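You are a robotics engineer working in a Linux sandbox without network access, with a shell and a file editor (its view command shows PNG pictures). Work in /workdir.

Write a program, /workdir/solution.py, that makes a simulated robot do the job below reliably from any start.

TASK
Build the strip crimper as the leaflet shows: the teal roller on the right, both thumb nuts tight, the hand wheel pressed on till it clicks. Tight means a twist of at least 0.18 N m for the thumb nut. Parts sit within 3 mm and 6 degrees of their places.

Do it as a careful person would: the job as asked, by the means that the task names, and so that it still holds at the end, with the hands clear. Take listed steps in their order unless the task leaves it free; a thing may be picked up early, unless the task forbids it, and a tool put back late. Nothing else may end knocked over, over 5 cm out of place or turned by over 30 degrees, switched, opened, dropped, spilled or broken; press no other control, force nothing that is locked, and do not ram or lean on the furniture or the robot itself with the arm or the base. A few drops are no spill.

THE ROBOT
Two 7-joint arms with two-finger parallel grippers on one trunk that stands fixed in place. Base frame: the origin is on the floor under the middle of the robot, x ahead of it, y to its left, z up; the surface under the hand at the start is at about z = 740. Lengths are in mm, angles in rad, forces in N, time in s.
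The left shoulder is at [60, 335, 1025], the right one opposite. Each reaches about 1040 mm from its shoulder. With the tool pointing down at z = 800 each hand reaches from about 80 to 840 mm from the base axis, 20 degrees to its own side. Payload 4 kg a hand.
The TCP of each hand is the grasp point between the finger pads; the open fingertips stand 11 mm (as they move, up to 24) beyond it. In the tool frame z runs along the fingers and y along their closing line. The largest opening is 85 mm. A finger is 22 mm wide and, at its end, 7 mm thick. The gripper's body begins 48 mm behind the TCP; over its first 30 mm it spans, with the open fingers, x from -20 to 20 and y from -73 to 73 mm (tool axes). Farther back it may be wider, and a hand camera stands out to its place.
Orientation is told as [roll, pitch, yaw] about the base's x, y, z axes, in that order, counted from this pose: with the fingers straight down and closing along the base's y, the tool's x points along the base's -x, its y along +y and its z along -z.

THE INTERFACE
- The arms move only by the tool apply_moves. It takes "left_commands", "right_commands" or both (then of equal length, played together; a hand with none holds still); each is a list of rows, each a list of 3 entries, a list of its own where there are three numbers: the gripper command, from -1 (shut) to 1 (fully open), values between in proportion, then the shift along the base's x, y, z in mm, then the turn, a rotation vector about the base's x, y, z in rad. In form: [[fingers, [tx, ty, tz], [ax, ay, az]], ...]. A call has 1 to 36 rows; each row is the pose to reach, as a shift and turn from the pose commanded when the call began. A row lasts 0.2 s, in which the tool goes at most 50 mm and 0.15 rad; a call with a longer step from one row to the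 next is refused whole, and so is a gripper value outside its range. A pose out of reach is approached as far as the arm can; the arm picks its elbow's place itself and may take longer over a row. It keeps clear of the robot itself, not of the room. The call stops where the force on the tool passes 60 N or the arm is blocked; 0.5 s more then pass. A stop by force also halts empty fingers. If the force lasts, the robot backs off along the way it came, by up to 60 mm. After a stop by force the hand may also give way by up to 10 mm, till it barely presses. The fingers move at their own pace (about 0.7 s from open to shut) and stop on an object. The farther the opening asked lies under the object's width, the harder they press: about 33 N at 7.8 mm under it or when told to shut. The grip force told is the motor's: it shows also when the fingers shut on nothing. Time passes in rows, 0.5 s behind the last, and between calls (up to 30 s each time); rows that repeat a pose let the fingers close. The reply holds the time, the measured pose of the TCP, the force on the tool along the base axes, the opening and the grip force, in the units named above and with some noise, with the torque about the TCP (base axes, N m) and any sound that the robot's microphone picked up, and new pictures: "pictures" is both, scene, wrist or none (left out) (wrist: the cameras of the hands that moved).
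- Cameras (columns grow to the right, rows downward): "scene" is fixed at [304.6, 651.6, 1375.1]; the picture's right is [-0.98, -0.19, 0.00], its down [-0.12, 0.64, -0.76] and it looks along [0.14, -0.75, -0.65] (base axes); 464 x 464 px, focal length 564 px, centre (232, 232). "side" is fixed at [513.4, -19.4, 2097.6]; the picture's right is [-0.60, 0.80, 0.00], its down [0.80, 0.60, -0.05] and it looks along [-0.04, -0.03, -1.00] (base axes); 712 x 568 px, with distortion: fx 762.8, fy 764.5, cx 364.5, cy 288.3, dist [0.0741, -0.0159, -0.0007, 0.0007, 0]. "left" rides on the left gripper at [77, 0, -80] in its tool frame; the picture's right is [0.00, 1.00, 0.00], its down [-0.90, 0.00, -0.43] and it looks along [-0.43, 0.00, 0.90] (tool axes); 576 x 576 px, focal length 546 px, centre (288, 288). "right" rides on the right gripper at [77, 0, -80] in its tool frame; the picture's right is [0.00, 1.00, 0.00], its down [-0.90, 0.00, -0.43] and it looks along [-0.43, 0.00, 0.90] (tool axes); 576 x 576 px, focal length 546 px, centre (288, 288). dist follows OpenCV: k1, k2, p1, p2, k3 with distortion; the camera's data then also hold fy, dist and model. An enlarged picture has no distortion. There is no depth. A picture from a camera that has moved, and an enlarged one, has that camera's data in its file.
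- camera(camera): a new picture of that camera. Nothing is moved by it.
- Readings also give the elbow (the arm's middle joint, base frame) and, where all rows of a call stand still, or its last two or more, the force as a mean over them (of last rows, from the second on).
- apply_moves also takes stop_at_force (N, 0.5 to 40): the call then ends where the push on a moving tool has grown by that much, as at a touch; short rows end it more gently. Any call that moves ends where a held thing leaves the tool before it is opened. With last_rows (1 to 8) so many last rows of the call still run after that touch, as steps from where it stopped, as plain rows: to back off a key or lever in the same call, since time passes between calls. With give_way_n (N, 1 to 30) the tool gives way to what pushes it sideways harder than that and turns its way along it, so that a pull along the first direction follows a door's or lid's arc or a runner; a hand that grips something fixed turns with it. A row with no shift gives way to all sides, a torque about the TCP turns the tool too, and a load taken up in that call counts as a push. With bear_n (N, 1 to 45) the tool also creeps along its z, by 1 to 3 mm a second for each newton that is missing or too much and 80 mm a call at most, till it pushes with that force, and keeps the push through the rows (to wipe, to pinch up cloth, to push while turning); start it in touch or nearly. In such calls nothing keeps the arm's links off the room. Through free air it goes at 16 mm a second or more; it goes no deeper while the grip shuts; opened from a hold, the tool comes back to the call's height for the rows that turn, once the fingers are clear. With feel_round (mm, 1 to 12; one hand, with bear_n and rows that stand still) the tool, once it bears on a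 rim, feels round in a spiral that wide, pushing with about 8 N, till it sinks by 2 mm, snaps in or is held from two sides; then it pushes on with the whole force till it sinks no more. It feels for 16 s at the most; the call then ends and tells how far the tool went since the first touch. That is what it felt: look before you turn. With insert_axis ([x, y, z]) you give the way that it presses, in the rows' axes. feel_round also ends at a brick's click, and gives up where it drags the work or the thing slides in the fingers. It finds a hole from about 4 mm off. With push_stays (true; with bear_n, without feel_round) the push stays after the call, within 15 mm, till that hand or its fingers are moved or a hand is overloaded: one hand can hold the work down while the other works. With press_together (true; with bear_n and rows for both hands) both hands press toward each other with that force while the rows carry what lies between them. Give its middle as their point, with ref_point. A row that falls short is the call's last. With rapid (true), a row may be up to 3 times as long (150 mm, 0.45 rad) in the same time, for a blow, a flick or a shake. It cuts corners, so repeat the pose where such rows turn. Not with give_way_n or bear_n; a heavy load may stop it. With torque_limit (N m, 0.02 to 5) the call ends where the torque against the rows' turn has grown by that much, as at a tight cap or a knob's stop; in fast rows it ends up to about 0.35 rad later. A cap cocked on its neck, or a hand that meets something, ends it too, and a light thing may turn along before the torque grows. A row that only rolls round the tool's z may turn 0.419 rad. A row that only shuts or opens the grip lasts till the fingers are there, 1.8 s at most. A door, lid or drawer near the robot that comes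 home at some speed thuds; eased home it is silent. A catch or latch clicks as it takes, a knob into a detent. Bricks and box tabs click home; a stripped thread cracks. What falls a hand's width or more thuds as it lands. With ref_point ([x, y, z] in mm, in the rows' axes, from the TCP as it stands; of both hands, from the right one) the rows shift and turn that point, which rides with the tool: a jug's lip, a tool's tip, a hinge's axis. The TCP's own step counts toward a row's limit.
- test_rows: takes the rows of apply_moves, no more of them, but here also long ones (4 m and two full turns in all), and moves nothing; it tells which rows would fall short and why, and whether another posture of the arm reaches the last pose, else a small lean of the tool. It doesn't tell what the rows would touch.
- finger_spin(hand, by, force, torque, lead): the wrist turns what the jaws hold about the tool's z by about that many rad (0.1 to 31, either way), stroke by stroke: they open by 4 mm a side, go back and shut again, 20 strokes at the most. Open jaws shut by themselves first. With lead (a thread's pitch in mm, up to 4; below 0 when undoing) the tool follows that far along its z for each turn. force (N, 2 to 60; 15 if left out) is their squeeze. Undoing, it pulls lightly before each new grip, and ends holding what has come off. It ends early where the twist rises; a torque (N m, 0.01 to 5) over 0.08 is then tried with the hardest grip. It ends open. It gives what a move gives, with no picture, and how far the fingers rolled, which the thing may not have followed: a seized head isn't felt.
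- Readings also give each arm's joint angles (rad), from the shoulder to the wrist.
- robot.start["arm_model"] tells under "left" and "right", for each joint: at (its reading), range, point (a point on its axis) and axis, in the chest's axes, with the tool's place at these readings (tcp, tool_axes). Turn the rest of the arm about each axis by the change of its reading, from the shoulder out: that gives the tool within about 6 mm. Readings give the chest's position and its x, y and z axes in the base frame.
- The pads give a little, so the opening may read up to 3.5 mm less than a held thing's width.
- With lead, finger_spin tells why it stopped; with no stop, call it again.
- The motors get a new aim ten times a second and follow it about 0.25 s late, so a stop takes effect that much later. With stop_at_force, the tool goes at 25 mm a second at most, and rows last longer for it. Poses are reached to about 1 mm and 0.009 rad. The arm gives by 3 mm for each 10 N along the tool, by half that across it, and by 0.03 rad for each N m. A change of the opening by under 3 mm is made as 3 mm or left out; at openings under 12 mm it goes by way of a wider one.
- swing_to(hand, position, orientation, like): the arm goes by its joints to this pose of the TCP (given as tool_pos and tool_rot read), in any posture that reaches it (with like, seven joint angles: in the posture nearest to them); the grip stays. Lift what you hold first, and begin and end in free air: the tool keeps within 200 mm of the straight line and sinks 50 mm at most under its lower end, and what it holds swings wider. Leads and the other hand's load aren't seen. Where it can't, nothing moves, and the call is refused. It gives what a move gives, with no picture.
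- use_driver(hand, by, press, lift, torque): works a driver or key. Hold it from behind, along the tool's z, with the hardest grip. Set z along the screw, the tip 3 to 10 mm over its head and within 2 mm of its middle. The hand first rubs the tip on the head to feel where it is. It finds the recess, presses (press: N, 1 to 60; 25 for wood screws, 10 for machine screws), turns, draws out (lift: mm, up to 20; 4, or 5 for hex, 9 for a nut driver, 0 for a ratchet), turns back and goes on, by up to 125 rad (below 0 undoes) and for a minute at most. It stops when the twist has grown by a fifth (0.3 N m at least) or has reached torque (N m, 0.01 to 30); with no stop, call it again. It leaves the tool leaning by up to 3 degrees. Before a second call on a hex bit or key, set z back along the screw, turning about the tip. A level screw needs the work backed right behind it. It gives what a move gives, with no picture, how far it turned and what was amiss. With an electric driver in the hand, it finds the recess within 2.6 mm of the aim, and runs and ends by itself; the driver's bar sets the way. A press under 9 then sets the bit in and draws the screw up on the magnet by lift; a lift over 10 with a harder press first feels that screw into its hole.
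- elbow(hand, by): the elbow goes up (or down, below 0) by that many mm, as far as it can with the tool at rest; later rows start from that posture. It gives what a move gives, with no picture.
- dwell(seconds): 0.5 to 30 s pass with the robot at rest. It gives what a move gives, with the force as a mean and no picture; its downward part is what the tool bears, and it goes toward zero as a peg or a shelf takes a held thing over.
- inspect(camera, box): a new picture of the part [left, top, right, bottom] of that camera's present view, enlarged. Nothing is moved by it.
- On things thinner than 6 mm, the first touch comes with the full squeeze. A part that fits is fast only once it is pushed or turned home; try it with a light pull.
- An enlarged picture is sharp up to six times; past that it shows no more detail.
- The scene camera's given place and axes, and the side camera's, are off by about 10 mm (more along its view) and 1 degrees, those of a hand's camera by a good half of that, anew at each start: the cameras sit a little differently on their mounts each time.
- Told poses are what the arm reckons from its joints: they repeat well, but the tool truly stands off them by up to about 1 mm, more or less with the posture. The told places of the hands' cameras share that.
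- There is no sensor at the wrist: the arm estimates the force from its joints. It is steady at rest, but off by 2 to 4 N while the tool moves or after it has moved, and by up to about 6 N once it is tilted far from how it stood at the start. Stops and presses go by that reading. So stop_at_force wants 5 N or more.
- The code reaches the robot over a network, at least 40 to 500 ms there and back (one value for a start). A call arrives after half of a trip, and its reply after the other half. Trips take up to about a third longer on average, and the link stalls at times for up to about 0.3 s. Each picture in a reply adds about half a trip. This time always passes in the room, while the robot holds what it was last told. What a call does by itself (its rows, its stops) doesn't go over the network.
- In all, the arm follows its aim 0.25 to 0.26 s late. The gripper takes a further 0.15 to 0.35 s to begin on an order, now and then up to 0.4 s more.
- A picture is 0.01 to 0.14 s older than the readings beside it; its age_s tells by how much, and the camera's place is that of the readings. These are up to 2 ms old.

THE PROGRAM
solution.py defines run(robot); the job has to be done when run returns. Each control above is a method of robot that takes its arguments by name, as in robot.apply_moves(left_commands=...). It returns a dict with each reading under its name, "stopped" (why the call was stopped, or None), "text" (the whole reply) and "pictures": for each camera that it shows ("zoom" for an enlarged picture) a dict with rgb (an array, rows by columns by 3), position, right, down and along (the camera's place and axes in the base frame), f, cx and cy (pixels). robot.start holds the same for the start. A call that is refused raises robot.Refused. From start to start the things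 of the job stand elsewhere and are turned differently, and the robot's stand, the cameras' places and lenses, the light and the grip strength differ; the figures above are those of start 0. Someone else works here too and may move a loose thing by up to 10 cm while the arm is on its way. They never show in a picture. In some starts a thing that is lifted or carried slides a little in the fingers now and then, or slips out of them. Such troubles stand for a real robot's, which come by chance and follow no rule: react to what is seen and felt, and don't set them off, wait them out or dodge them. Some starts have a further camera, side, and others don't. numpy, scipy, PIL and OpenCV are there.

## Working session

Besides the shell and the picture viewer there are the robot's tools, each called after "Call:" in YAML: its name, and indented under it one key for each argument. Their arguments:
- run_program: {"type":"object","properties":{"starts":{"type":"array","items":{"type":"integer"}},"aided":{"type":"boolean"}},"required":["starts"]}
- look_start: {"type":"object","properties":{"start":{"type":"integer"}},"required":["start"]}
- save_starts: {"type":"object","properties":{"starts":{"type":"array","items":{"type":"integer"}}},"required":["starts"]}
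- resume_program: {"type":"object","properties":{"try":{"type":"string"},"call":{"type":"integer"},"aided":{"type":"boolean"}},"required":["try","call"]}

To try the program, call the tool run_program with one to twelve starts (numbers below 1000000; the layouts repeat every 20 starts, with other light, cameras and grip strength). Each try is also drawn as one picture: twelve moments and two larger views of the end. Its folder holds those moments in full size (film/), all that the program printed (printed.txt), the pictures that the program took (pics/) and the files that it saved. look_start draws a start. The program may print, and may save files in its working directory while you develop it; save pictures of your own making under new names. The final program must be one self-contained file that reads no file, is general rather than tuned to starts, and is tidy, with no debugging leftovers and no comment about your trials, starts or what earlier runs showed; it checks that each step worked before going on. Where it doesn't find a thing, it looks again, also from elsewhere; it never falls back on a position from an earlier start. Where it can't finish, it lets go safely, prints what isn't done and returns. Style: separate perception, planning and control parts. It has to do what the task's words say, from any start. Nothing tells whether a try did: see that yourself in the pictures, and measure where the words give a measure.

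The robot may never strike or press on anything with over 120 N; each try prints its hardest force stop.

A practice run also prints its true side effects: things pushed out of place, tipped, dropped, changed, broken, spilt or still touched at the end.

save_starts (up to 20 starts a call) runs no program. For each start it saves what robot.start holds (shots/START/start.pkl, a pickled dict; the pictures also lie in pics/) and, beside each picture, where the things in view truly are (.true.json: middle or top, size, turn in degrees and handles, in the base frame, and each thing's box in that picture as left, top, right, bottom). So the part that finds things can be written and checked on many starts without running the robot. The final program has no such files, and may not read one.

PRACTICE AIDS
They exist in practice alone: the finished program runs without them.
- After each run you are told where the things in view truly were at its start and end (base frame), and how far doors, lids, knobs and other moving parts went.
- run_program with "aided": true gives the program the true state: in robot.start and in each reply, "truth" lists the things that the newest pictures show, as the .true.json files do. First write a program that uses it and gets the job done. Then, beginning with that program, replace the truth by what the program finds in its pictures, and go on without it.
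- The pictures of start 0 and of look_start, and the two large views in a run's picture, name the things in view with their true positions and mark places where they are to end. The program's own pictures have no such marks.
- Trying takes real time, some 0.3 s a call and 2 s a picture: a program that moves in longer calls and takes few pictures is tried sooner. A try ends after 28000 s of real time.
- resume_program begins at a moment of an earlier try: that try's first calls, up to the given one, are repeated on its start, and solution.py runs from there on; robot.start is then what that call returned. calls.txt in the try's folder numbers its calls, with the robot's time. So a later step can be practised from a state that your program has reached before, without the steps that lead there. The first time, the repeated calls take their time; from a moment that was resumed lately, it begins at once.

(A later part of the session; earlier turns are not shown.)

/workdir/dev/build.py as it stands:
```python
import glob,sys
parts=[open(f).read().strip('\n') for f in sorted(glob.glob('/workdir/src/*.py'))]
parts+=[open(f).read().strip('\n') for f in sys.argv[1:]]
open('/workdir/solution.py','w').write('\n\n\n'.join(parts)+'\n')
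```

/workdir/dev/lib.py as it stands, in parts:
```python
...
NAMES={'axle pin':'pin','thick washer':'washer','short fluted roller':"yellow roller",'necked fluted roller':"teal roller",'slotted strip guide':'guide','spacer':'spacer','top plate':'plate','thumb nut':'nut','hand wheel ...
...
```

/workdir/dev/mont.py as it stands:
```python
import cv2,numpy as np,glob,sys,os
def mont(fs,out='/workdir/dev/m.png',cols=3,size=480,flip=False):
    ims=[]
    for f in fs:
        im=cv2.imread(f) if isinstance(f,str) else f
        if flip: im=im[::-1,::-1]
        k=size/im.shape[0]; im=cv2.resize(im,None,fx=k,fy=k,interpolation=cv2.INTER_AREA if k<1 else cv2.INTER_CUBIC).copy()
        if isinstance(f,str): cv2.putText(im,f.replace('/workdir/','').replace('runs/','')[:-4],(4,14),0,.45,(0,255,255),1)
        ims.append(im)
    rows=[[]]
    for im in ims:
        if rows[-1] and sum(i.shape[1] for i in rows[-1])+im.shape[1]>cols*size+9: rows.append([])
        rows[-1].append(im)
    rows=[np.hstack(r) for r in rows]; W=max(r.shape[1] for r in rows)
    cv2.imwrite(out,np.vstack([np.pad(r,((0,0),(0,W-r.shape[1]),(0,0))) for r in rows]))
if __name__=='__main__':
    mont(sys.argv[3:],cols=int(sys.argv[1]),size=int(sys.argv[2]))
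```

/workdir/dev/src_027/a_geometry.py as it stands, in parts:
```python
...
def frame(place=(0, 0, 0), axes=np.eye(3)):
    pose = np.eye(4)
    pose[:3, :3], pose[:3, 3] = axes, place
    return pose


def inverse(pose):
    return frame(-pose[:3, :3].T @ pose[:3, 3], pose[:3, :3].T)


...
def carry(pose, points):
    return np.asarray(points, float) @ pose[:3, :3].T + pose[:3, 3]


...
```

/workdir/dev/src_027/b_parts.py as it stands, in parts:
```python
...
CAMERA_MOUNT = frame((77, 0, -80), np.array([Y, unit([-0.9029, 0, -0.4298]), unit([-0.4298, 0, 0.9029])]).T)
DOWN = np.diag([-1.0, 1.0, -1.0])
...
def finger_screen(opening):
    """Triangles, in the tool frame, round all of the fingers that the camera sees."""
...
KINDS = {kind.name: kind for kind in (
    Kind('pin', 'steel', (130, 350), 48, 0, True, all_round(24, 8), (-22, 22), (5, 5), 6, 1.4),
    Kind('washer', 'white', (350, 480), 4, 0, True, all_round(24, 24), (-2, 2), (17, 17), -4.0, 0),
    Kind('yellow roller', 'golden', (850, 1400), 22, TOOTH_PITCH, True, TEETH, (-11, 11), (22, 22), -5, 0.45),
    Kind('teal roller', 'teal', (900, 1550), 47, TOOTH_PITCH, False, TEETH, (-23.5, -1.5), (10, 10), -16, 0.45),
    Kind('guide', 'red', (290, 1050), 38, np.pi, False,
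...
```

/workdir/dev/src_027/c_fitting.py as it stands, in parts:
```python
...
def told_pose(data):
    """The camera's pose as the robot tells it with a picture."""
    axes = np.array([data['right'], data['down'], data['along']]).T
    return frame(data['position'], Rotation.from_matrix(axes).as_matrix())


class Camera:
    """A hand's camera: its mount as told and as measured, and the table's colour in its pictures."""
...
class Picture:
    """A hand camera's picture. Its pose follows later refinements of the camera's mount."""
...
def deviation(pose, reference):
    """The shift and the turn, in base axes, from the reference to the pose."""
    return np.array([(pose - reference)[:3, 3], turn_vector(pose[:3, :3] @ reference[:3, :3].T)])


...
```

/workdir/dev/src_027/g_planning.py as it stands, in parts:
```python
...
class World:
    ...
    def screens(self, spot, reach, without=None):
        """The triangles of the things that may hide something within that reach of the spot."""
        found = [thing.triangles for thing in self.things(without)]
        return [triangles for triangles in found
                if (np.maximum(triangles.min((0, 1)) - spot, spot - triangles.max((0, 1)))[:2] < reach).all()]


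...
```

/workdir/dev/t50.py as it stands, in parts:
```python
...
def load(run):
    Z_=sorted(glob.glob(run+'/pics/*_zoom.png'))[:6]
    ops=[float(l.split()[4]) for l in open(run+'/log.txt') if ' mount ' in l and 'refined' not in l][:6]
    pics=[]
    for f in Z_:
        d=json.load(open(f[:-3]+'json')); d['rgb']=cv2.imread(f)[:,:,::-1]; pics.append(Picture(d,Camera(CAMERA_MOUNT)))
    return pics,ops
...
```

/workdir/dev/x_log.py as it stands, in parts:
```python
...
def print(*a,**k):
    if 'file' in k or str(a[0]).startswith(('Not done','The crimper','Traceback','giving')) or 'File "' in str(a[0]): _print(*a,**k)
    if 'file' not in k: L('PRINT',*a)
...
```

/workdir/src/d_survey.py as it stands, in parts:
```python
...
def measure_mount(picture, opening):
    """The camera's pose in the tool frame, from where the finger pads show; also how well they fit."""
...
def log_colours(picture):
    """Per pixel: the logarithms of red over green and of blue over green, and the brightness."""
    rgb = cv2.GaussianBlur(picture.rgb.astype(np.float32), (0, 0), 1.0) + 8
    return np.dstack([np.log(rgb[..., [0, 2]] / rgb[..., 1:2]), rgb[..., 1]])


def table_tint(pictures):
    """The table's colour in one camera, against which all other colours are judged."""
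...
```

```bash
cd /workdir/dev; cat > t51.py <<'E'
from lib import *
from multiprocessing import Pool
def one(n):
    st=pickle.load(open('/workdir/shots/%d/start.pkl'%n,'rb')); out=[]
    for side in('left','right'):
        d=st['pictures'][side]
        axes=Rotation.from_euler('xyz',st[side+'_tool_rot']).as_matrix()@DOWN; tool=frame(st[side+'_tool_pos'],axes)
        told=inverse(tool)@told_pose(d); cam=Camera(told); p=Picture(d,cam)
        mount,score=measure_mount(p,st[side+'_opening'])
        if score>0.5: cam.mount=mount
        p.screens.append(carry(p.tool,finger_screen(85)))
        T=json.load(open('/workdir/shots/%d/pics/000_%s.true.json'%(n,side)))['things']
        try: cam.tint=table_tint([p])
        except Exception: cam.tint=np.array([np.nan]*2)
        g=cv2.cvtColor(p.rgb,cv2.COLOR_RGB2GRAY).astype(np.float32); lc=log_colours(p)
        m=p.masks; tb=m['table']
        noise=np.median(abs(g-cv2.GaussianBlur(g,(0,0),1.5))[tb]) if tb.any() else np.nan
        gx=np.hypot(cv2.Sobel(g,-1,1,0),cv2.Sobel(g,-1,0,1)); g2=cv2.GaussianBlur(g,(0,0),2); gx2=np.hypot(cv2.Sobel(g2,-1,1,0),cv2.Sobel(g2,-1,0,1))
        sharp=np.percentile(gx,99.7)/np.percentile(gx2,99.7)
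        cs={}
        for t in T:
            nm=NAMES.get(t['name'])
            if nm in KINDS and 'box' in t and not t.get('tilt'):
                b=t['box']; 
                if min(b)<8 or max(b)>568: continue
                x0,y0,x1,y1=b; pad=14
                a=m[KINDS[nm].colour][max(0,y0-pad):y1+pad,max(0,x0-pad):x1+pad].sum(); fr=m['free'][y0:y1,x0:x1].mean()
                if fr>0.99: cs.setdefault(nm,[]).append(a/((x1-x0)*(y1-y0)))
        out.append(dict(n=n,side=side,keys=sorted(d),shape=d['rgb'].shape,f=d['f'],c=(d['cx'],d['cy']),score=score,dev=deviation(mount,CAMERA_MOUNT).ravel()*[1,1,1,57,57,57],told=deviation(told,CAMERA_MOUNT).ravel()*[1,1,1,57,57,57],
           tint=cam.tint,level=np.median(lc[...,2][tb]) if tb.any() else np.nan,noise=noise,sharp=sharp,tb=tb.mean(),cs=cs,chest=st['chest position'],ax=st['chest axes'],pos=st[side+'_tool_pos'],j=st[side+'_joint angles'],op=st[side+'_opening'],clip=(p.rgb.max(2)>252).mean()))
    return out
if __name__=='__main__':
    with Pool(2) as p: R=sum(p.map(one,range(5000,5100)),[])
    pickle.dump(R,open('r51.pkl','wb'))
E
time python t51.py 2>&1 | tail -5; cat > t52.py <<'E'
from lib import *
R=pickle.load(open('r51.pkl','rb'))
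print({(tuple(r['keys']),r['shape'],r['c']) for r in R})
for k in ('f','score','dev','told','tint','level','noise','sharp','tb','clip','chest','pos','j','op'):
    a=np.array([r[k] for r in R],float); print(k,*[np.nanpercentile(a,q,axis=0).round(2) for q in (0,5,50,95,100)],'sd',np.nanstd(a,0).round(2))
print([(r['n'],r['side'],round(r['score'],2),r['dev'][:3].round()) for r in R if r['score']<0.55])
for nm in KINDS:
    v=sorted((round(c,2),r['n'],r['side'][0]) for r in R for c in r['cs'].get(nm,[]))
    if v: print(nm,len(v),v[:5],v[len(v)//2][0])
for k in ('level','noise','sharp','clip'):
    v=sorted((round(float(r[k]),2),r['n'],r['side'][0]) for r in R if np.isfinite(r[k])); print(k,v[:4],v[-4:])
for i in (0,1):
    v=sorted((round(float(r['tint'][i]),2),r['n'],r['side'][0]) for r in R); print('tint',i,v[:4],v[-4:])
E
python t52.py | sed 's/np.float64//g'
```

```text
{(('age_s', 'along', 'cx', 'cy', 'down', 'f', 'position', 'rgb', 'right'), (576, 576, 3), (288.0, 288.0))}
f 546.2 546.2 546.2 546.2 546.2 sd 0.0
score 0.64 0.78 0.87 0.92 0.94 sd 0.05
dev [-11.04 -10.01 -13.25  -0.56  -0.42  -0.59] [-7.26 -5.51 -9.31 -0.44 -0.23 -0.48] [-0.15 -0.11  0.26 -0.01  0.02  0.  ] [6.32 5.37 9.01 0.47 0.31 0.47] [10.05  8.86 20.08  0.75  0.47  0.81] sd [4.12 3.36 6.07 0.27 0.17 0.28]
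told [-2.75 -1.36 -0.46 -0.24 -0.16 -0.16] [-1.32 -1.2  -0.3  -0.1  -0.12 -0.1 ] [-0.3  -0.2   0.    0.01 -0.02  0.  ] [1.02 1.1  0.4  0.1  0.08 0.09] [3.54 1.6  3.85 0.17 0.12 0.16] sd [0.84 0.74 0.46 0.07 0.06 0.06]
tint [-0.14 -0.15] [-0.11 -0.09] [-0.05 -0.04] [0.   0.01] [0.06 0.04] sd [0.03 0.03]
level 108.25 140.46 168.18 205.26 262.31 sd 20.75
noise 0.39 0.46 0.78 1.41 1.52 sd 0.32
sharp 1.89 2.05 2.73 3.53 3.77 sd 0.46
tb 0.28 0.36 0.49 0.61 0.71 sd 0.08
clip 0.0 0.0 0.0 0.08 0.78 sd 0.06
chest [  -0.2   -0.2 1024.5] [  -0.1   -0.1 1024.6] [  -0.     0.  1024.8] [   0.2    0.2 1025. ] [   0.3    0.3 1025.1] sd [0.11 0.1  0.11]
pos [ 372.  -460.2  984.1] [ 418.08 -366.85  989.76] [ 484.35  -19.4  1040.2 ] [ 533.    278.92 1089.71] [ 553.7  409.1 1094.5] sd [ 39.11 226.24  31.89]
j [-0.89 -0.82 -1.58  0.83 -0.52  1.21 -2.69] [-0.68  0.27 -1.38  1.27 -0.34  1.27 -2.56] [-0.13  0.48 -0.71  1.46  0.3   1.42  2.48] [0.66 0.64 1.16 1.59 0.65 1.57 2.72] [2.44 0.71 1.46 1.68 0.82 1.71 2.97] sd [0.55 0.24 0.69 0.11 0.26 0.09 1.38]
op 85.0 85.0 85.2 85.3 85.3 sd 0.09
[]
pin 190 [((0.1), 5088, 'l'), ((0.11), 5016, 'l'), ((0.11), 5036, 'l'), ((0.11), 5048, 'l'), ((0.11), 5068, 'l')] 0.22
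washer 192 [((0.0), 5053, 'l'), ((0.0), 5053, 'l'), ((0.02), 5099, 'l'), ((0.14), 5045, 'l'), ((0.19), 5045, 'l')] 0.63
yellow roller 32 [((0.58), 5092, 'l'), ((0.6), 5014, 'l'), ((0.61), 5012, 'l'), ((0.61), 5031, 'l'), ((0.61), 5032, 'l')] 0.66
teal roller 70 [((0.26), 5099, 'l'), ((0.28), 5058, 'l'), ((0.4), 5078, 'l'), ((0.47), 5019, 'l'), ((0.47), 5098, 'l')] 0.57
guide 66 [((0.14), 5053, 'l'), ((0.36), 5043, 'l'), ((0.37), 5003, 'l'), ((0.37), 5006, 'l'), ((0.37), 5083, 'l')] 0.61
spacer 120 [((0.17), 5025, 'r'), ((0.18), 5035, 'r'), ((0.2), 5062, 'r'), ((0.22), 5015, 'r'), ((0.3), 5053, 'r')] 0.55
plate 85 [((0.58), 5063, 'r'), ((0.59), 5083, 'r'), ((0.62), 5023, 'r'), ((0.74), 5010, 'r'), ((0.75), 5030, 'r')] 0.87
nut 24 [((0.0), 5091, 'r'), ((0.01), 5009, 'r'), ((0.01), 5034, 'r'), ((0.01), 5051, 'r'), ((0.03), 5014, 'r')] 0.78
wheel 28 [((0.69), 5009, 'r'), ((0.78), 5087, 'r'), ((0.79), 5056, 'r'), ((0.79), 5063, 'r'), ((0.79), 5091, 'r')] 0.81
level [(108.25, 5040, 'r'), (108.91, 5017, 'r'), (127.0, 5028, 'r'), (130.99, 5060, 'r')] [(215.69, 5023, 'l'), (221.29, 5047, 'r'), (239.79, 5000, 'l'), (262.31, 5053, 'l')]
noise [(0.39, 5062, 'r'), (0.42, 5009, 'l'), (0.42, 5081, 'l'), (0.43, 5019, 'r')] [(1.48, 5033, 'l'), (1.49, 5075, 'l'), (1.51, 5069, 'l'), (1.52, 5077, 'l')]
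sharp [(1.89, 5088, 'l'), (1.91, 5026, 'l'), (1.92, 5019, 'l'), (1.93, 5060, 'l')] [(3.72, 5029, 'r'), (3.73, 5030, 'r'), (3.74, 5097, 'r'), (3.77, 5013, 'r')]
clip [(0.0, 5001, 'l'), (0.0, 5001, 'r'), (0.0, 5002, 'l'), (0.0, 5002, 'r')] [(0.14, 5000, 'l'), (0.15, 5080, 'r'), (0.17, 5077, 'l'), (0.78, 5053, 'l')]
tint 0 [(-0.14, 5049, 'r'), (-0.14, 5052, 'l'), (-0.13, 5063, 'r'), (-0.12, 5052, 'r')] [(0.01, 5048, 'r'), (0.01, 5077, 'l'), (0.03, 5094, 'r'), (0.06, 5024, 'l')]
tint 1 [(-0.15, 5077, 'l'), (-0.12, 5021, 'l'), (-0.12, 5021, 'r'), (-0.11, 5005, 'r')] [(0.03, 5012, 'l'), (0.03, 5052, 'l'), (0.04, 5027, 'l'), (0.04, 5078, 'l')]
real	2m52.694s
user	5m17.644s
sys	0m3.226s
```

```bash
cd /workdir; S=shots; python dev/mont.py 4 330 $S/5053/pics/000_left.png $S/5053/pics/000_right.png $S/5000/pics/000_left.png $S/5099/pics/000_left.png $S/5077/pics/000_left.png $S/5080/pics/000_right.png $S/5040/pics/000_right.png $S/5017/pics/000_right.png $S/5091/pics/000_right.png $S/5009/pics/000_right.png $S/5025/pics/000_right.png $S/5045/pics/000_left.png; cd dev; python - <<'E'
from lib import *
R=pickle.load(open('r51.pkl','rb'))
print([(r['n'],r['side'][0],np.round(r['j'],1).tolist()) for r in R if abs(r['j'][0])>1.2 or r['j'][1]<0.1])
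print(sorted([(round(float(r['clip']),2),r['n'],r['side'][0],round(float(r['level']))) for r in R])[-14:])
E
```

```text
[(5031, 'l', [2.4, -0.8, 1.4, 1.5, 0.8, 1.7, 2.2]), (5065, 'r', [2.1, -0.7, 1.4, 1.7, 0.7, 1.6, 2.4]), (5078, 'l', [2.4, -0.8, 1.4, 1.6, 0.8, 1.7, 2.2]), (5082, 'r', [2.1, -0.6, 1.4, 1.6, 0.6, 1.6, 2.5]), (5085, 'r', [2.1, -0.7, 1.4, 1.7, 0.7, 1.6, 2.4]), (5099, 'l', [2.4, -0.8, 1.5, 1.6, 0.8, 1.6, 2.2])]
[(0.06, 5083, 'r', 192), (0.07, 5016, 'r', 167), (0.07, 5031, 'r', 207), (0.08, 5003, 'l', 194), (0.08, 5016, 'l', 200), (0.08, 5023, 'r', 210), (0.09, 5054, 'l', 212), (0.1, 5047, 'r', 221), (0.1, 5061, 'l', 199), (0.11, 5021, 'l', 192), (0.14, 5000, 'l', 240), (0.15, 5080, 'r', 214), (0.17, 5077, 'l', 211), (0.78, 5053, 'l', 262)]
```

View /workdir/dev/m.png

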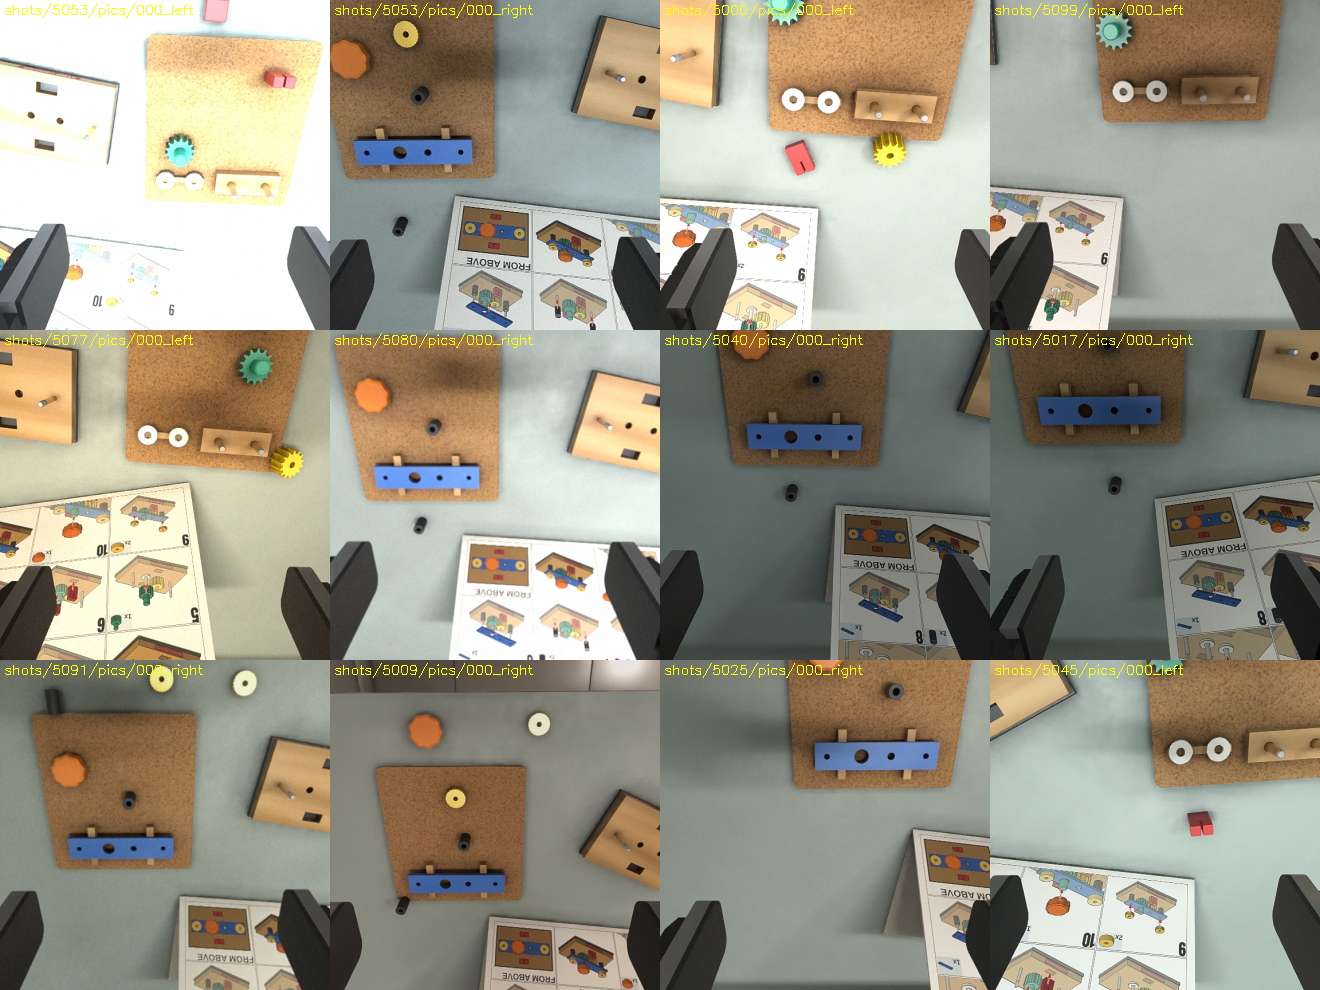

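```bash
cd /workdir; python dev/build.py dev/x_log.py
```

```text
(no output)
```

Call:
run_program:
  starts: [5053,5000,5077,5080,5040,5017,5099,5091]
  aided: true

```text
start 5053: the program ran to its end; ended at 3106 s after 1736 calls; force stops 0; side effects: none; picture: runs/033_start5053/film.png
truly, at the start (base frame, mm): crimper base middle [482.0, -46.0, 775.0], turned -101.0 degrees; axle pin middle [574.0, 231.0, 772.0], turned -92.0 degrees; thick washer middle [570.0, 138.0, 758.0], turned -92.0 degrees; spacer middle [684.0, -365.0, 753.0], turned 94.0 degrees; slotted strip guide middle [433.0, 227.0, 767.0], turned -92.0 degrees; axle pin middle [572.0, 186.0, 772.0], turned -92.0 degrees; thick washer middle [569.0, 100.0, 758.0], turned -92.0 degrees; spacer middle [495.0, -315.0, 761.0], turned -90.0 degrees; slotted strip guide middle [356.0, 154.0, 746.0], turned -95.0 degrees; short fluted roller middle [461.0, 357.0, 751.0], turned -48.0 degrees; necked fluted roller middle [523.0, 117.0, 771.0], turned 176.0 degrees; top plate middle [565.0, -330.0, 762.0], turned -90.0 degrees; thumb nut middle [382.0, -283.0, 750.0], turned 145.0 degrees; thumb nut middle [430.0, -324.0, 754.0], turned -90.0 degrees; hand wheel middle [455.0, -388.0, 759.0], turned -90.0 degrees; board of rollers middle [501.0, 174.0, 751.0], turned -92.0 degrees
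truly, at the end (base frame, mm): crimper base middle [482.0, -46.0, 775.0], turned -101.0 degrees; axle pin middle [574.0, 231.0, 772.0], turned -92.0 degrees; thick washer middle [570.0, 137.0, 758.0], turned -92.0 degrees; spacer middle [684.0, -365.0, 753.0], turned 94.0 degrees; slotted strip guide middle [433.0, 227.0, 767.0], turned -92.0 degrees; axle pin middle [486.0, -29.0, 773.0], turned -81.0 degrees; thick washer middle [569.0, 99.0, 758.0], turned -92.0 degrees; spacer middle [495.0, -315.0, 761.0], turned -90.0 degrees; slotted strip guide middle [356.0, 154.0, 746.0], turned -95.0 degrees; short fluted roller middle [461.0, 357.0, 751.0], turned -48.0 degrees; necked fluted roller middle [523.0, 117.0, 771.0], turned 176.0 degrees; top plate middle [565.0, -330.0, 762.0], turned -90.0 degrees; thumb nut middle [382.0, -283.0, 750.0], turned 145.0 degrees; thumb nut middle [430.0, -324.0, 754.0], turned -90.0 degrees; hand wheel middle [455.0, -388.0, 759.0], turned -90.0 degrees; board of frame parts middle [500.0, -330.0, 750.0], turned -90.0 degrees
Not done: right axle pin, left washer, right washer, yellow roller, teal roller, far strip guide, near strip guide, left spacer, right spacer, top plate, left thumb nut, right thumb nut, hand wheel

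start 5000: the program ran to its end; ended at 1267 s after 838 calls; force stops 0; side effects: none; picture: runs/033_start5000/film.png
truly, at the start (base frame, mm): crimper base middle [446.0, 4.0, 775.0], turned -102.0 degrees; axle pin middle [515.0, 289.0, 772.0], turned -94.0 degrees; thick washer middle [508.0, 196.0, 758.0], turned -94.0 degrees; spacer middle [599.0, -300.0, 753.0], turned 151.0 degrees; slotted strip guide middle [375.0, 289.0, 767.0], turned -94.0 degrees; axle pin middle [512.0, 244.0, 772.0], turned -94.0 degrees; thick washer middle [506.0, 158.0, 758.0], turned -94.0 degrees; spacer middle [445.0, -265.0, 761.0], turned -90.0 degrees; slotted strip guide middle [580.0, 161.0, 746.0], turned -69.0 degrees; short fluted roller middle [565.0, 265.0, 756.0], turned -71.0 degrees; necked fluted roller middle [414.0, 154.0, 771.0], turned -12.0 degrees; top plate middle [515.0, -280.0, 762.0], turned -90.0 degrees; thumb nut middle [303.0, -181.0, 746.0], turned -80.0 degrees; thumb nut middle [297.0, -350.0, 746.0], turned 167.0 degrees; hand wheel middle [405.0, -338.0, 759.0], turned -90.0 degrees; board of rollers middle [441.0, 235.0, 751.0], turned -94.0 degrees
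truly, at the end (base frame, mm): crimper base middle [446.0, 4.0, 775.0], turned -102.0 degrees; thick washer middle [443.0, -13.0, 766.0], turned -69.0 degrees; spacer middle [599.0, -300.0, 753.0], turned 151.0 degrees; slotted strip guide middle [482.0, -3.0, 768.0], turned -102.0 degrees; axle pin middle [450.0, 21.0, 773.0], turned -119.0 degrees; thick washer middle [450.0, 21.0, 766.0], turned -62.0 degrees; spacer middle [445.0, -265.0, 761.0], turned -90.0 degrees; slotted strip guide middle [425.0, 175.0, 767.0], turned -45.0 degrees; short fluted roller middle [450.0, 21.0, 779.0], turned -153.0 degrees; necked fluted roller middle [442.0, -13.0, 791.0], turned -11.0 degrees; top plate middle [515.0, -280.0, 762.0], turned -90.0 degrees; thumb nut middle [303.0, -181.0, 746.0], turned -80.0 degrees; thumb nut middle [297.0, -350.0, 746.0], turned 167.0 degrees; hand wheel middle [405.0, -338.0, 759.0], turned -90.0 degrees; board of frame parts middle [450.0, -280.0, 750.0], turned -90.0 degrees; board of rollers middle [441.0, 235.0, 751.0], turned -94.0 degrees
Not done: near strip guide, left spacer, right spacer, top plate, left thumb nut, right thumb nut, hand wheel

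start 5077: the program ran to its end; ended at 1609 s after 649 calls; force stops 0; side effects: none; picture: runs/033_start5077/film.png
truly, at the start (base frame, mm): crimper base middle [409.0, -70.0, 775.0], turned -97.0 degrees; axle pin middle [470.0, 227.0, 772.0], turned -94.0 degrees; thick washer middle [463.0, 133.0, 758.0], turned -94.0 degrees; spacer middle [567.0, -319.0, 753.0], turned 159.0 degrees; slotted strip guide middle [330.0, 227.0, 767.0], turned -94.0 degrees; axle pin middle [467.0, 182.0, 772.0], turned -94.0 degrees; thick washer middle [460.0, 95.0, 758.0], turned -94.0 degrees; spacer middle [395.0, -315.0, 761.0], turned -90.0 degrees; slotted strip guide middle [246.0, 160.0, 759.0], turned 146.0 degrees; short fluted roller middle [495.0, 273.0, 757.0], turned 77.0 degrees; necked fluted roller middle [381.0, 216.0, 771.0], turned 102.0 degrees; top plate middle [465.0, -330.0, 762.0], turned -90.0 degrees; thumb nut middle [330.0, -268.0, 754.0], turned -90.0 degrees; thumb nut middle [248.0, -287.0, 746.0], turned -51.0 degrees; hand wheel middle [355.0, -388.0, 759.0], turned -90.0 degrees; board of frame parts middle [400.0, -330.0, 750.0], turned -90.0 degrees
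truly, at the end (base frame, mm): crimper base middle [409.0, -70.0, 775.0], turned -97.0 degrees; axle pin middle [407.0, -87.0, 773.0], turned -132.0 degrees; thick washer middle [407.0, -88.0, 766.0], turned -75.0 degrees; spacer middle [416.0, -13.0, 777.0], turned -148.0 degrees; slotted strip guide middle [373.0, -66.0, 768.0], turned -98.0 degrees; axle pin middle [411.0, -53.0, 773.0], turned -147.0 degrees; thick washer middle [411.0, -53.0, 766.0], turned -58.0 degrees; spacer middle [402.0, -128.0, 777.0], turned -36.0 degrees; slotted strip guide middle [445.0, -75.0, 768.0], turned 83.0 degrees; short fluted roller middle [411.0, -53.0, 779.0], turned 7.0 degrees; necked fluted roller middle [407.0, -87.0, 791.0], turned 37.0 degrees; top plate middle [409.0, -70.0, 793.0], turned -97.0 degrees; thumb nut middle [416.0, -13.0, 802.0], turned -99.0 degrees; thumb nut middle [402.0, -128.0, 802.0], turned -96.0 degrees; hand wheel middle [407.0, -87.0, 816.0], turned -47.0 degrees; board of frame parts middle [400.0, -330.0, 750.0], turned -90.0 degrees
The crimper is built.

start 5080: the program ran to its end; ended at 1659 s after 620 calls; force stops 0; side effects: none; picture: runs/033_start5080/film.png
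truly, at the start (base frame, mm): crimper base middle [446.0, 4.0, 775.0], turned -102.0 degrees; axle pin middle [515.0, 289.0, 772.0], turned -94.0 degrees; thick washer middle [508.0, 196.0, 758.0], turned -94.0 degrees; spacer middle [599.0, -300.0, 753.0], turned 151.0 degrees; slotted strip guide middle [375.0, 289.0, 767.0], turned -94.0 degrees; axle pin middle [512.0, 244.0, 772.0], turned -94.0 degrees; thick washer middle [506.0, 158.0, 758.0], turned -94.0 degrees; spacer middle [445.0, -265.0, 761.0], turned -90.0 degrees; slotted strip guide middle [580.0, 161.0, 746.0], turned -69.0 degrees; short fluted roller middle [565.0, 265.0, 756.0], turned -71.0 degrees; necked fluted roller middle [414.0, 154.0, 771.0], turned -12.0 degrees; top plate middle [515.0, -280.0, 762.0], turned -90.0 degrees; thumb nut middle [303.0, -181.0, 746.0], turned -80.0 degrees; thumb nut middle [297.0, -350.0, 746.0], turned 167.0 degrees; hand wheel middle [405.0, -338.0, 759.0], turned -90.0 degrees; board of rollers middle [441.0, 235.0, 751.0], turned -94.0 degrees
truly, at the end (base frame, mm): crimper base middle [446.0, 4.0, 775.0], turned -101.0 degrees; thick washer middle [443.0, -13.0, 766.0], turned -75.0 degrees; spacer middle [457.0, 61.0, 777.0], turned -160.0 degrees; slotted strip guide middle [481.0, -3.0, 768.0], turned -101.0 degrees; axle pin middle [449.0, 21.0, 773.0], turned -150.0 degrees; thick washer middle [449.0, 21.0, 766.0], turned -61.0 degrees; spacer middle [435.0, -52.0, 777.0], turned -41.0 degrees; slotted strip guide middle [410.0, 11.0, 768.0], turned -101.0 degrees; short fluted roller middle [450.0, 21.0, 779.0], turned -153.0 degrees; necked fluted roller middle [443.0, -13.0, 791.0], turned -15.0 degrees; top plate middle [446.0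, 5.0, 793.0], turned -101.0 degrees; thumb nut middle [457.0, 61.0, 802.0], turned -86.0 degrees; thumb nut middle [434.0, -52.0, 802.0], turned 173.0 degrees; hand wheel middle [443.0, -13.0, 816.0], turned -51.0 degrees; board of frame parts middle [450.0, -280.0, 750.0], turned -90.0 degrees; board of rollers middle [441.0, 235.0, 751.0], turned -94.0 degrees
The crimper is built.

start 5040: the program ran to its end; ended at 1540 s after 671 calls; force stops 0; side effects: none; picture: runs/033_start5040/film.png
truly, at the start (base frame, mm): crimper base middle [446.0, 4.0, 775.0], turned -102.0 degrees; axle pin middle [515.0, 289.0, 772.0], turned -94.0 degrees; thick washer middle [508.0, 196.0, 758.0], turned -94.0 degrees; spacer middle [599.0, -300.0, 753.0], turned 151.0 degrees; slotted strip guide middle [375.0, 289.0, 767.0], turned -94.0 degrees; axle pin middle [512.0, 244.0, 772.0], turned -94.0 degrees; thick washer middle [506.0, 158.0, 758.0], turned -94.0 degrees; spacer middle [445.0, -265.0, 761.0], turned -90.0 degrees; slotted strip guide middle [580.0, 161.0, 746.0], turned -69.0 degrees; short fluted roller middle [565.0, 265.0, 756.0], turned -71.0 degrees; necked fluted roller middle [414.0, 154.0, 771.0], turned -12.0 degrees; top plate middle [515.0, -280.0, 762.0], turned -90.0 degrees; thumb nut middle [303.0, -181.0, 746.0], turned -80.0 degrees; thumb nut middle [297.0, -350.0, 746.0], turned 167.0 degrees; hand wheel middle [405.0, -338.0, 759.0], turned -90.0 degrees; board of rollers middle [441.0, 235.0, 751.0], turned -94.0 degrees
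truly, at the end (base frame, mm): crimper base middle [445.0, 4.0, 775.0], turned -102.0 degrees; axle pin middle [442.0, -13.0, 773.0], turned -171.0 degrees; thick washer middle [442.0, -12.0, 766.0], turned -75.0 degrees; spacer middle [456.0, 61.0, 777.0], turned -116.0 degrees; slotted strip guide middle [481.0, -3.0, 768.0], turned -102.0 degrees; axle pin middle [448.0, 21.0, 773.0], turned -90.0 degrees; thick washer middle [448.0, 21.0, 766.0], turned -61.0 degrees; spacer middle [434.0, -52.0, 777.0], turned -57.0 degrees; slotted strip guide middle [410.0, 12.0, 768.0], turned -102.0 degrees; short fluted roller middle [449.0, 21.0, 779.0], turned -152.0 degrees; necked fluted roller middle [442.0, -13.0, 791.0], turned -13.0 degrees; top plate middle [445.0, 4.0, 793.0], turned -101.0 degrees; thumb nut middle [457.0, 61.0, 802.0], turned -94.0 degrees; thumb nut middle [434.0, -52.0, 802.0], turned -171.0 degrees; hand wheel middle [442.0, -13.0, 816.0], turned -50.0 degrees; board of frame parts middle [450.0, -280.0, 750.0], turned -90.0 degrees
The crimper is built.

start 5017: the program ran to its end; ended at 1677 s after 601 calls; force stops 0; side effects: none; picture: runs/033_start5017/film.png
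truly, at the start (base frame, mm): crimper base middle [409.0, -70.0, 775.0], turned -97.0 degrees; axle pin middle [470.0, 227.0, 772.0], turned -94.0 degrees; thick washer middle [463.0, 133.0, 758.0], turned -94.0 degrees; spacer middle [567.0, -319.0, 753.0], turned 159.0 degrees; slotted strip guide middle [330.0, 227.0, 767.0], turned -94.0 degrees; axle pin middle [467.0, 182.0, 772.0], turned -94.0 degrees; thick washer middle [460.0, 95.0, 758.0], turned -94.0 degrees; spacer middle [395.0, -315.0, 761.0], turned -90.0 degrees; slotted strip guide middle [246.0, 160.0, 759.0], turned 146.0 degrees; short fluted roller middle [495.0, 273.0, 757.0], turned 77.0 degrees; necked fluted roller middle [381.0, 216.0, 771.0], turned 102.0 degrees; top plate middle [465.0, -330.0, 762.0], turned -90.0 degrees; thumb nut middle [330.0, -268.0, 754.0], turned -90.0 degrees; thumb nut middle [248.0, -287.0, 746.0], turned -51.0 degrees; hand wheel middle [355.0, -388.0, 759.0], turned -90.0 degrees; board of rollers middle [396.0, 172.0, 751.0], turned -94.0 degrees
truly, at the end (base frame, mm): crimper base middle [410.0, -70.0, 775.0], turned -97.0 degrees; axle pin middle [408.0, -87.0, 773.0], turned -131.0 degrees; thick washer middle [408.0, -87.0, 766.0], turned -70.0 degrees; spacer middle [417.0, -12.0, 777.0], turned -134.0 degrees; slotted strip guide middle [374.0, -66.0, 768.0], turned -97.0 degrees; axle pin middle [412.0, -53.0, 773.0], turned -146.0 degrees; thick washer middle [411.0, -53.0, 766.0], turned -55.0 degrees; spacer middle [402.0, -127.0, 777.0], turned -23.0 degrees; slotted strip guide middle [445.0, -74.0, 768.0], turned 83.0 degrees; short fluted roller middle [412.0, -53.0, 779.0], turned -71.0 degrees; necked fluted roller middle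 [408.0, -87.0, 791.0], turned 44.0 degrees; top plate middle [410.0, -70.0, 793.0], turned -97.0 degrees; thumb nut middle [417.0, -13.0, 802.0], turned -100.0 degrees; thumb nut middle [402.0, -128.0, 802.0], turned -69.0 degrees; hand wheel middle [408.0, -87.0, 816.0], turned -47.0 degrees; board of frame parts middle [400.0, -330.0, 750.0], turned -90.0 degrees
The crimper is built.

start 5099: the program ran to its end; ended at 1657 s after 626 calls; force stops 0; side effects: none; picture: runs/033_start5099/film.png
truly, at the start (base frame, mm): crimper base middle [387.0, 5.0, 775.0], turned -98.0 degrees; axle pin middle [476.0, 354.0, 772.0], turned -89.0 degrees; thick washer middle [478.0, 260.0, 758.0], turned -89.0 degrees; spacer middle [236.0, -122.0, 753.0], turned 86.0 degrees; slotted strip guide middle [336.0, 341.0, 767.0], turned -89.0 degrees; axle pin middle [477.0, 309.0, 772.0], turned -89.0 degrees; thick washer middle [479.0, 222.0, 758.0], turned -89.0 degrees; spacer middle [395.0, -215.0, 761.0], turned -90.0 degrees; slotted strip guide middle [248.0, 420.0, 759.0], turned -39.0 degrees; short fluted roller middle [336.0, 279.0, 759.0], turned 124.0 degrees; necked fluted roller middle [414.0, 215.0, 771.0], turned 23.0 degrees; top plate middle [465.0, -230.0, 762.0], turned -90.0 degrees; thumb nut middle [258.0, -171.0, 746.0], turned 3.0 degrees; thumb nut middle [257.0, -292.0, 746.0], turned -135.0 degrees; hand wheel middle [355.0, -288.0, 759.0], turned -90.0 degrees; board of rollers middle [407.0, 292.0, 751.0], turned -89.0 degrees
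truly, at the end (base frame, mm): crimper base middle [387.0, 5.0, 775.0], turned -98.0 degrees; axle pin middle [384.0, -12.0, 773.0], turned -142.0 degrees; thick washer middle [389.0, 22.0, 766.0], turned -65.0 degrees; spacer middle [394.0, 62.0, 777.0], turned 94.0 degrees; slotted strip guide middle [422.0, 0.0, 768.0], turned -98.0 degrees; axle pin middle [389.0, 22.0, 773.0], turned -155.0 degrees; thick washer middle [384.0, -12.0, 766.0], turned -67.0 degrees; spacer middle [379.0, -52.0, 777.0], turned -103.0 degrees; slotted strip guide middle [351.0, 10.0, 768.0], turned 82.0 degrees; short fluted roller middle [389.0, 21.0, 779.0], turned 85.0 degrees; necked fluted roller middle [384.0, -12.0, 791.0], turned -44.0 degrees; top plate middle [386.0, 5.0, 793.0], turned -98.0 degrees; thumb nut middle [394.0, 62.0, 802.0], turned -36.0 degrees; thumb nut middle [379.0, -53.0, 802.0], turned -143.0 degrees; hand wheel middle [384.0, -12.0, 816.0], turned -48.0 degrees; board of rollers middle [407.0, 292.0, 751.0], turned -89.0 degrees
The crimper is built.

start 5091: the program ran to its end; ended at 1776 s after 711 calls; force stops 0; side effects: none; picture: runs/033_start5091/film.png
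truly, at the start (base frame, mm): crimper base middle [485.0, 33.0, 775.0], turned -100.0 degrees; axle pin middle [570.0, 340.0, 772.0], turned -90.0 degrees; thick washer middle [570.0, 246.0, 758.0], turned -90.0 degrees; spacer middle [377.0, -300.0, 748.0], turned 90.0 degrees; slotted strip guide middle [430.0, 330.0, 767.0], turned -90.0 degrees; axle pin middle [570.0, 295.0, 772.0], turned -90.0 degrees; thick washer middle [570.0, 208.0, 758.0], turned -90.0 degrees; spacer middle [495.0, -215.0, 761.0], turned -90.0 degrees; slotted strip guide middle [636.0, 255.0, 759.0], turned -124.0 degrees; short fluted roller middle [571.0, 432.0, 751.0], turned 146.0 degrees; necked fluted roller middle [517.0, 220.0, 771.0], turned 101.0 degrees; top plate middle [565.0, -230.0, 762.0], turned -90.0 degrees; thumb nut middle [357.0, -77.0, 746.0], turned 162.0 degrees; thumb nut middle [353.0, -172.0, 746.0], turned 77.0 degrees; hand wheel middle [455.0, -288.0, 759.0], turned -90.0 degrees; board of rollers middle [500.0, 280.0, 751.0], turned -90.0 degrees
truly, at the end (base frame, mm): crimper base middle [485.0, 33.0, 775.0], turned -100.0 degrees; axle pin middle [488.0, 51.0, 773.0], turned -160.0 degrees; thick washer middle [488.0, 51.0, 766.0], turned 140.0 degrees; spacer middle [475.0, -24.0, 777.0], turned 100.0 degrees; slotted strip guide middle [450.0, 40.0, 768.0], turned -100.0 degrees; axle pin middle [482.0, 17.0, 773.0], turned -161.0 degrees; thick washer middle [482.0, 17.0, 766.0], turned -146.0 degrees; spacer middle [495.0, 91.0, 777.0], turned -55.0 degrees; slotted strip guide middle [521.0, 27.0, 768.0], turned -100.0 degrees; short fluted roller middle [489.0, 51.0, 779.0], turned 54.0 degrees; necked fluted roller middle [482.0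, 17.0, 791.0], turned 10.0 degrees; top plate middle [485.0, 34.0, 793.0], turned -100.0 degrees; thumb nut middle [495.0, 91.0, 802.0], turned 166.0 degrees; thumb nut middle [475.0, -24.0, 802.0], turned 36.0 degrees; hand wheel middle [482.0, 17.0, 816.0], turned -50.0 degrees; board of rollers middle [500.0, 280.0, 751.0], turned -90.0 degrees
The crimper is built.
```

```bash
cd /workdir; ls runs | tail -20; grep -E "PRINT|SET_DOWN" runs/033_start5053/log.txt | tail -40 | cut -c1-220; echo; grep -E "PRINT|SET_DOWN" runs/033_start5000/log.txt | tail -40 | cut -c1-220
```

```text
026_start44
026_start46
026_start48
026_start49
027_start50
027_start51
027_start52
027_start53
027_start54
027_start55
027_start56
027_start57
033_start5000
033_start5017
033_start5040
033_start5053
033_start5077
033_start5080
033_start5091
033_start5099
[217 423s] PRINT left axle pin: no pin was found
[310 582s] PRINT left axle pin: no pin was found
[407 758s] PRINT left axle pin: no pin was found
[487 894s] PRINT left axle pin: no pin was found
[560 1021s] PRINT left axle pin: no pin was found
[648 1180s] PRINT left axle pin: no pin was found
[735 1345s] PRINT left axle pin: no pin was found
[819 1500s] PRINT left axle pin: no pin was found
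[912 1666s] PRINT left axle pin: the pin is no longer where it was
[1088 1987s] PRINT right axle pin: the pin is no longer where it was
[1155 2103s] PRINT right axle pin: the pin cannot be gripped where it lies
[1227 2236s] PRINT right axle pin: the pin cannot be gripped where it lies
[1286 2335s] PRINT right axle pin: the pin cannot be gripped where it lies
[1331 2408s] PRINT right axle pin: the pin cannot be gripped where it lies
[1387 2502s] PRINT right axle pin: the pin cannot be gripped where it lies
[1445 2602s] PRINT right axle pin: the pin cannot be gripped where it lies
[1508 2712s] PRINT right axle pin: the pin cannot be gripped where it lies
[1558 2798s] PRINT right axle pin: the pin cannot be gripped where it lies
[1606 2876s] PRINT right axle pin: the pin cannot be gripped where it lies
[1657 2957s] PRINT right axle pin: the pin cannot be gripped where it lies
[1735 3098s] PRINT right axle pin: no pin was found
[1736 3106s] PRINT Not done: right axle pin, left washer, right washer, yellow roller, teal roller, far strip guide, near strip guide, left spacer, right spacer, top plate, left thumb nut, right thumb nut, hand wheel

[367 664s] SET_DOWN
[385 700s] PRINT near strip guide: the guide is no longer where it was
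[454 803s] PRINT near strip guide: the left arm fell short
[505 879s] PRINT near strip guide: the left arm fell short
[548 941s] PRINT near strip guide: the left arm fell short
[564 962s] PRINT near strip guide: the left arm fell short
[576 982s] PRINT near strip guide: the left arm fell short
[593 1005s] PRINT near strip guide: the left arm fell short
[648 1086s] PRINT near strip guide: the left arm fell short
[683 1144s] PRINT near strip guide: the left arm fell short
[694 1161s] PRINT near strip guide: the left arm fell short
[709 1183s] PRINT near strip guide: the left arm fell short
[722 1203s] PRINT near strip guide: the left arm fell short
[722 1203s] SET_DOWN
[754 1267s] PRINT Not done: near strip guide, left spacer, right spacer, top plate, left thumb nut, right thumb nut, hand wheel
```

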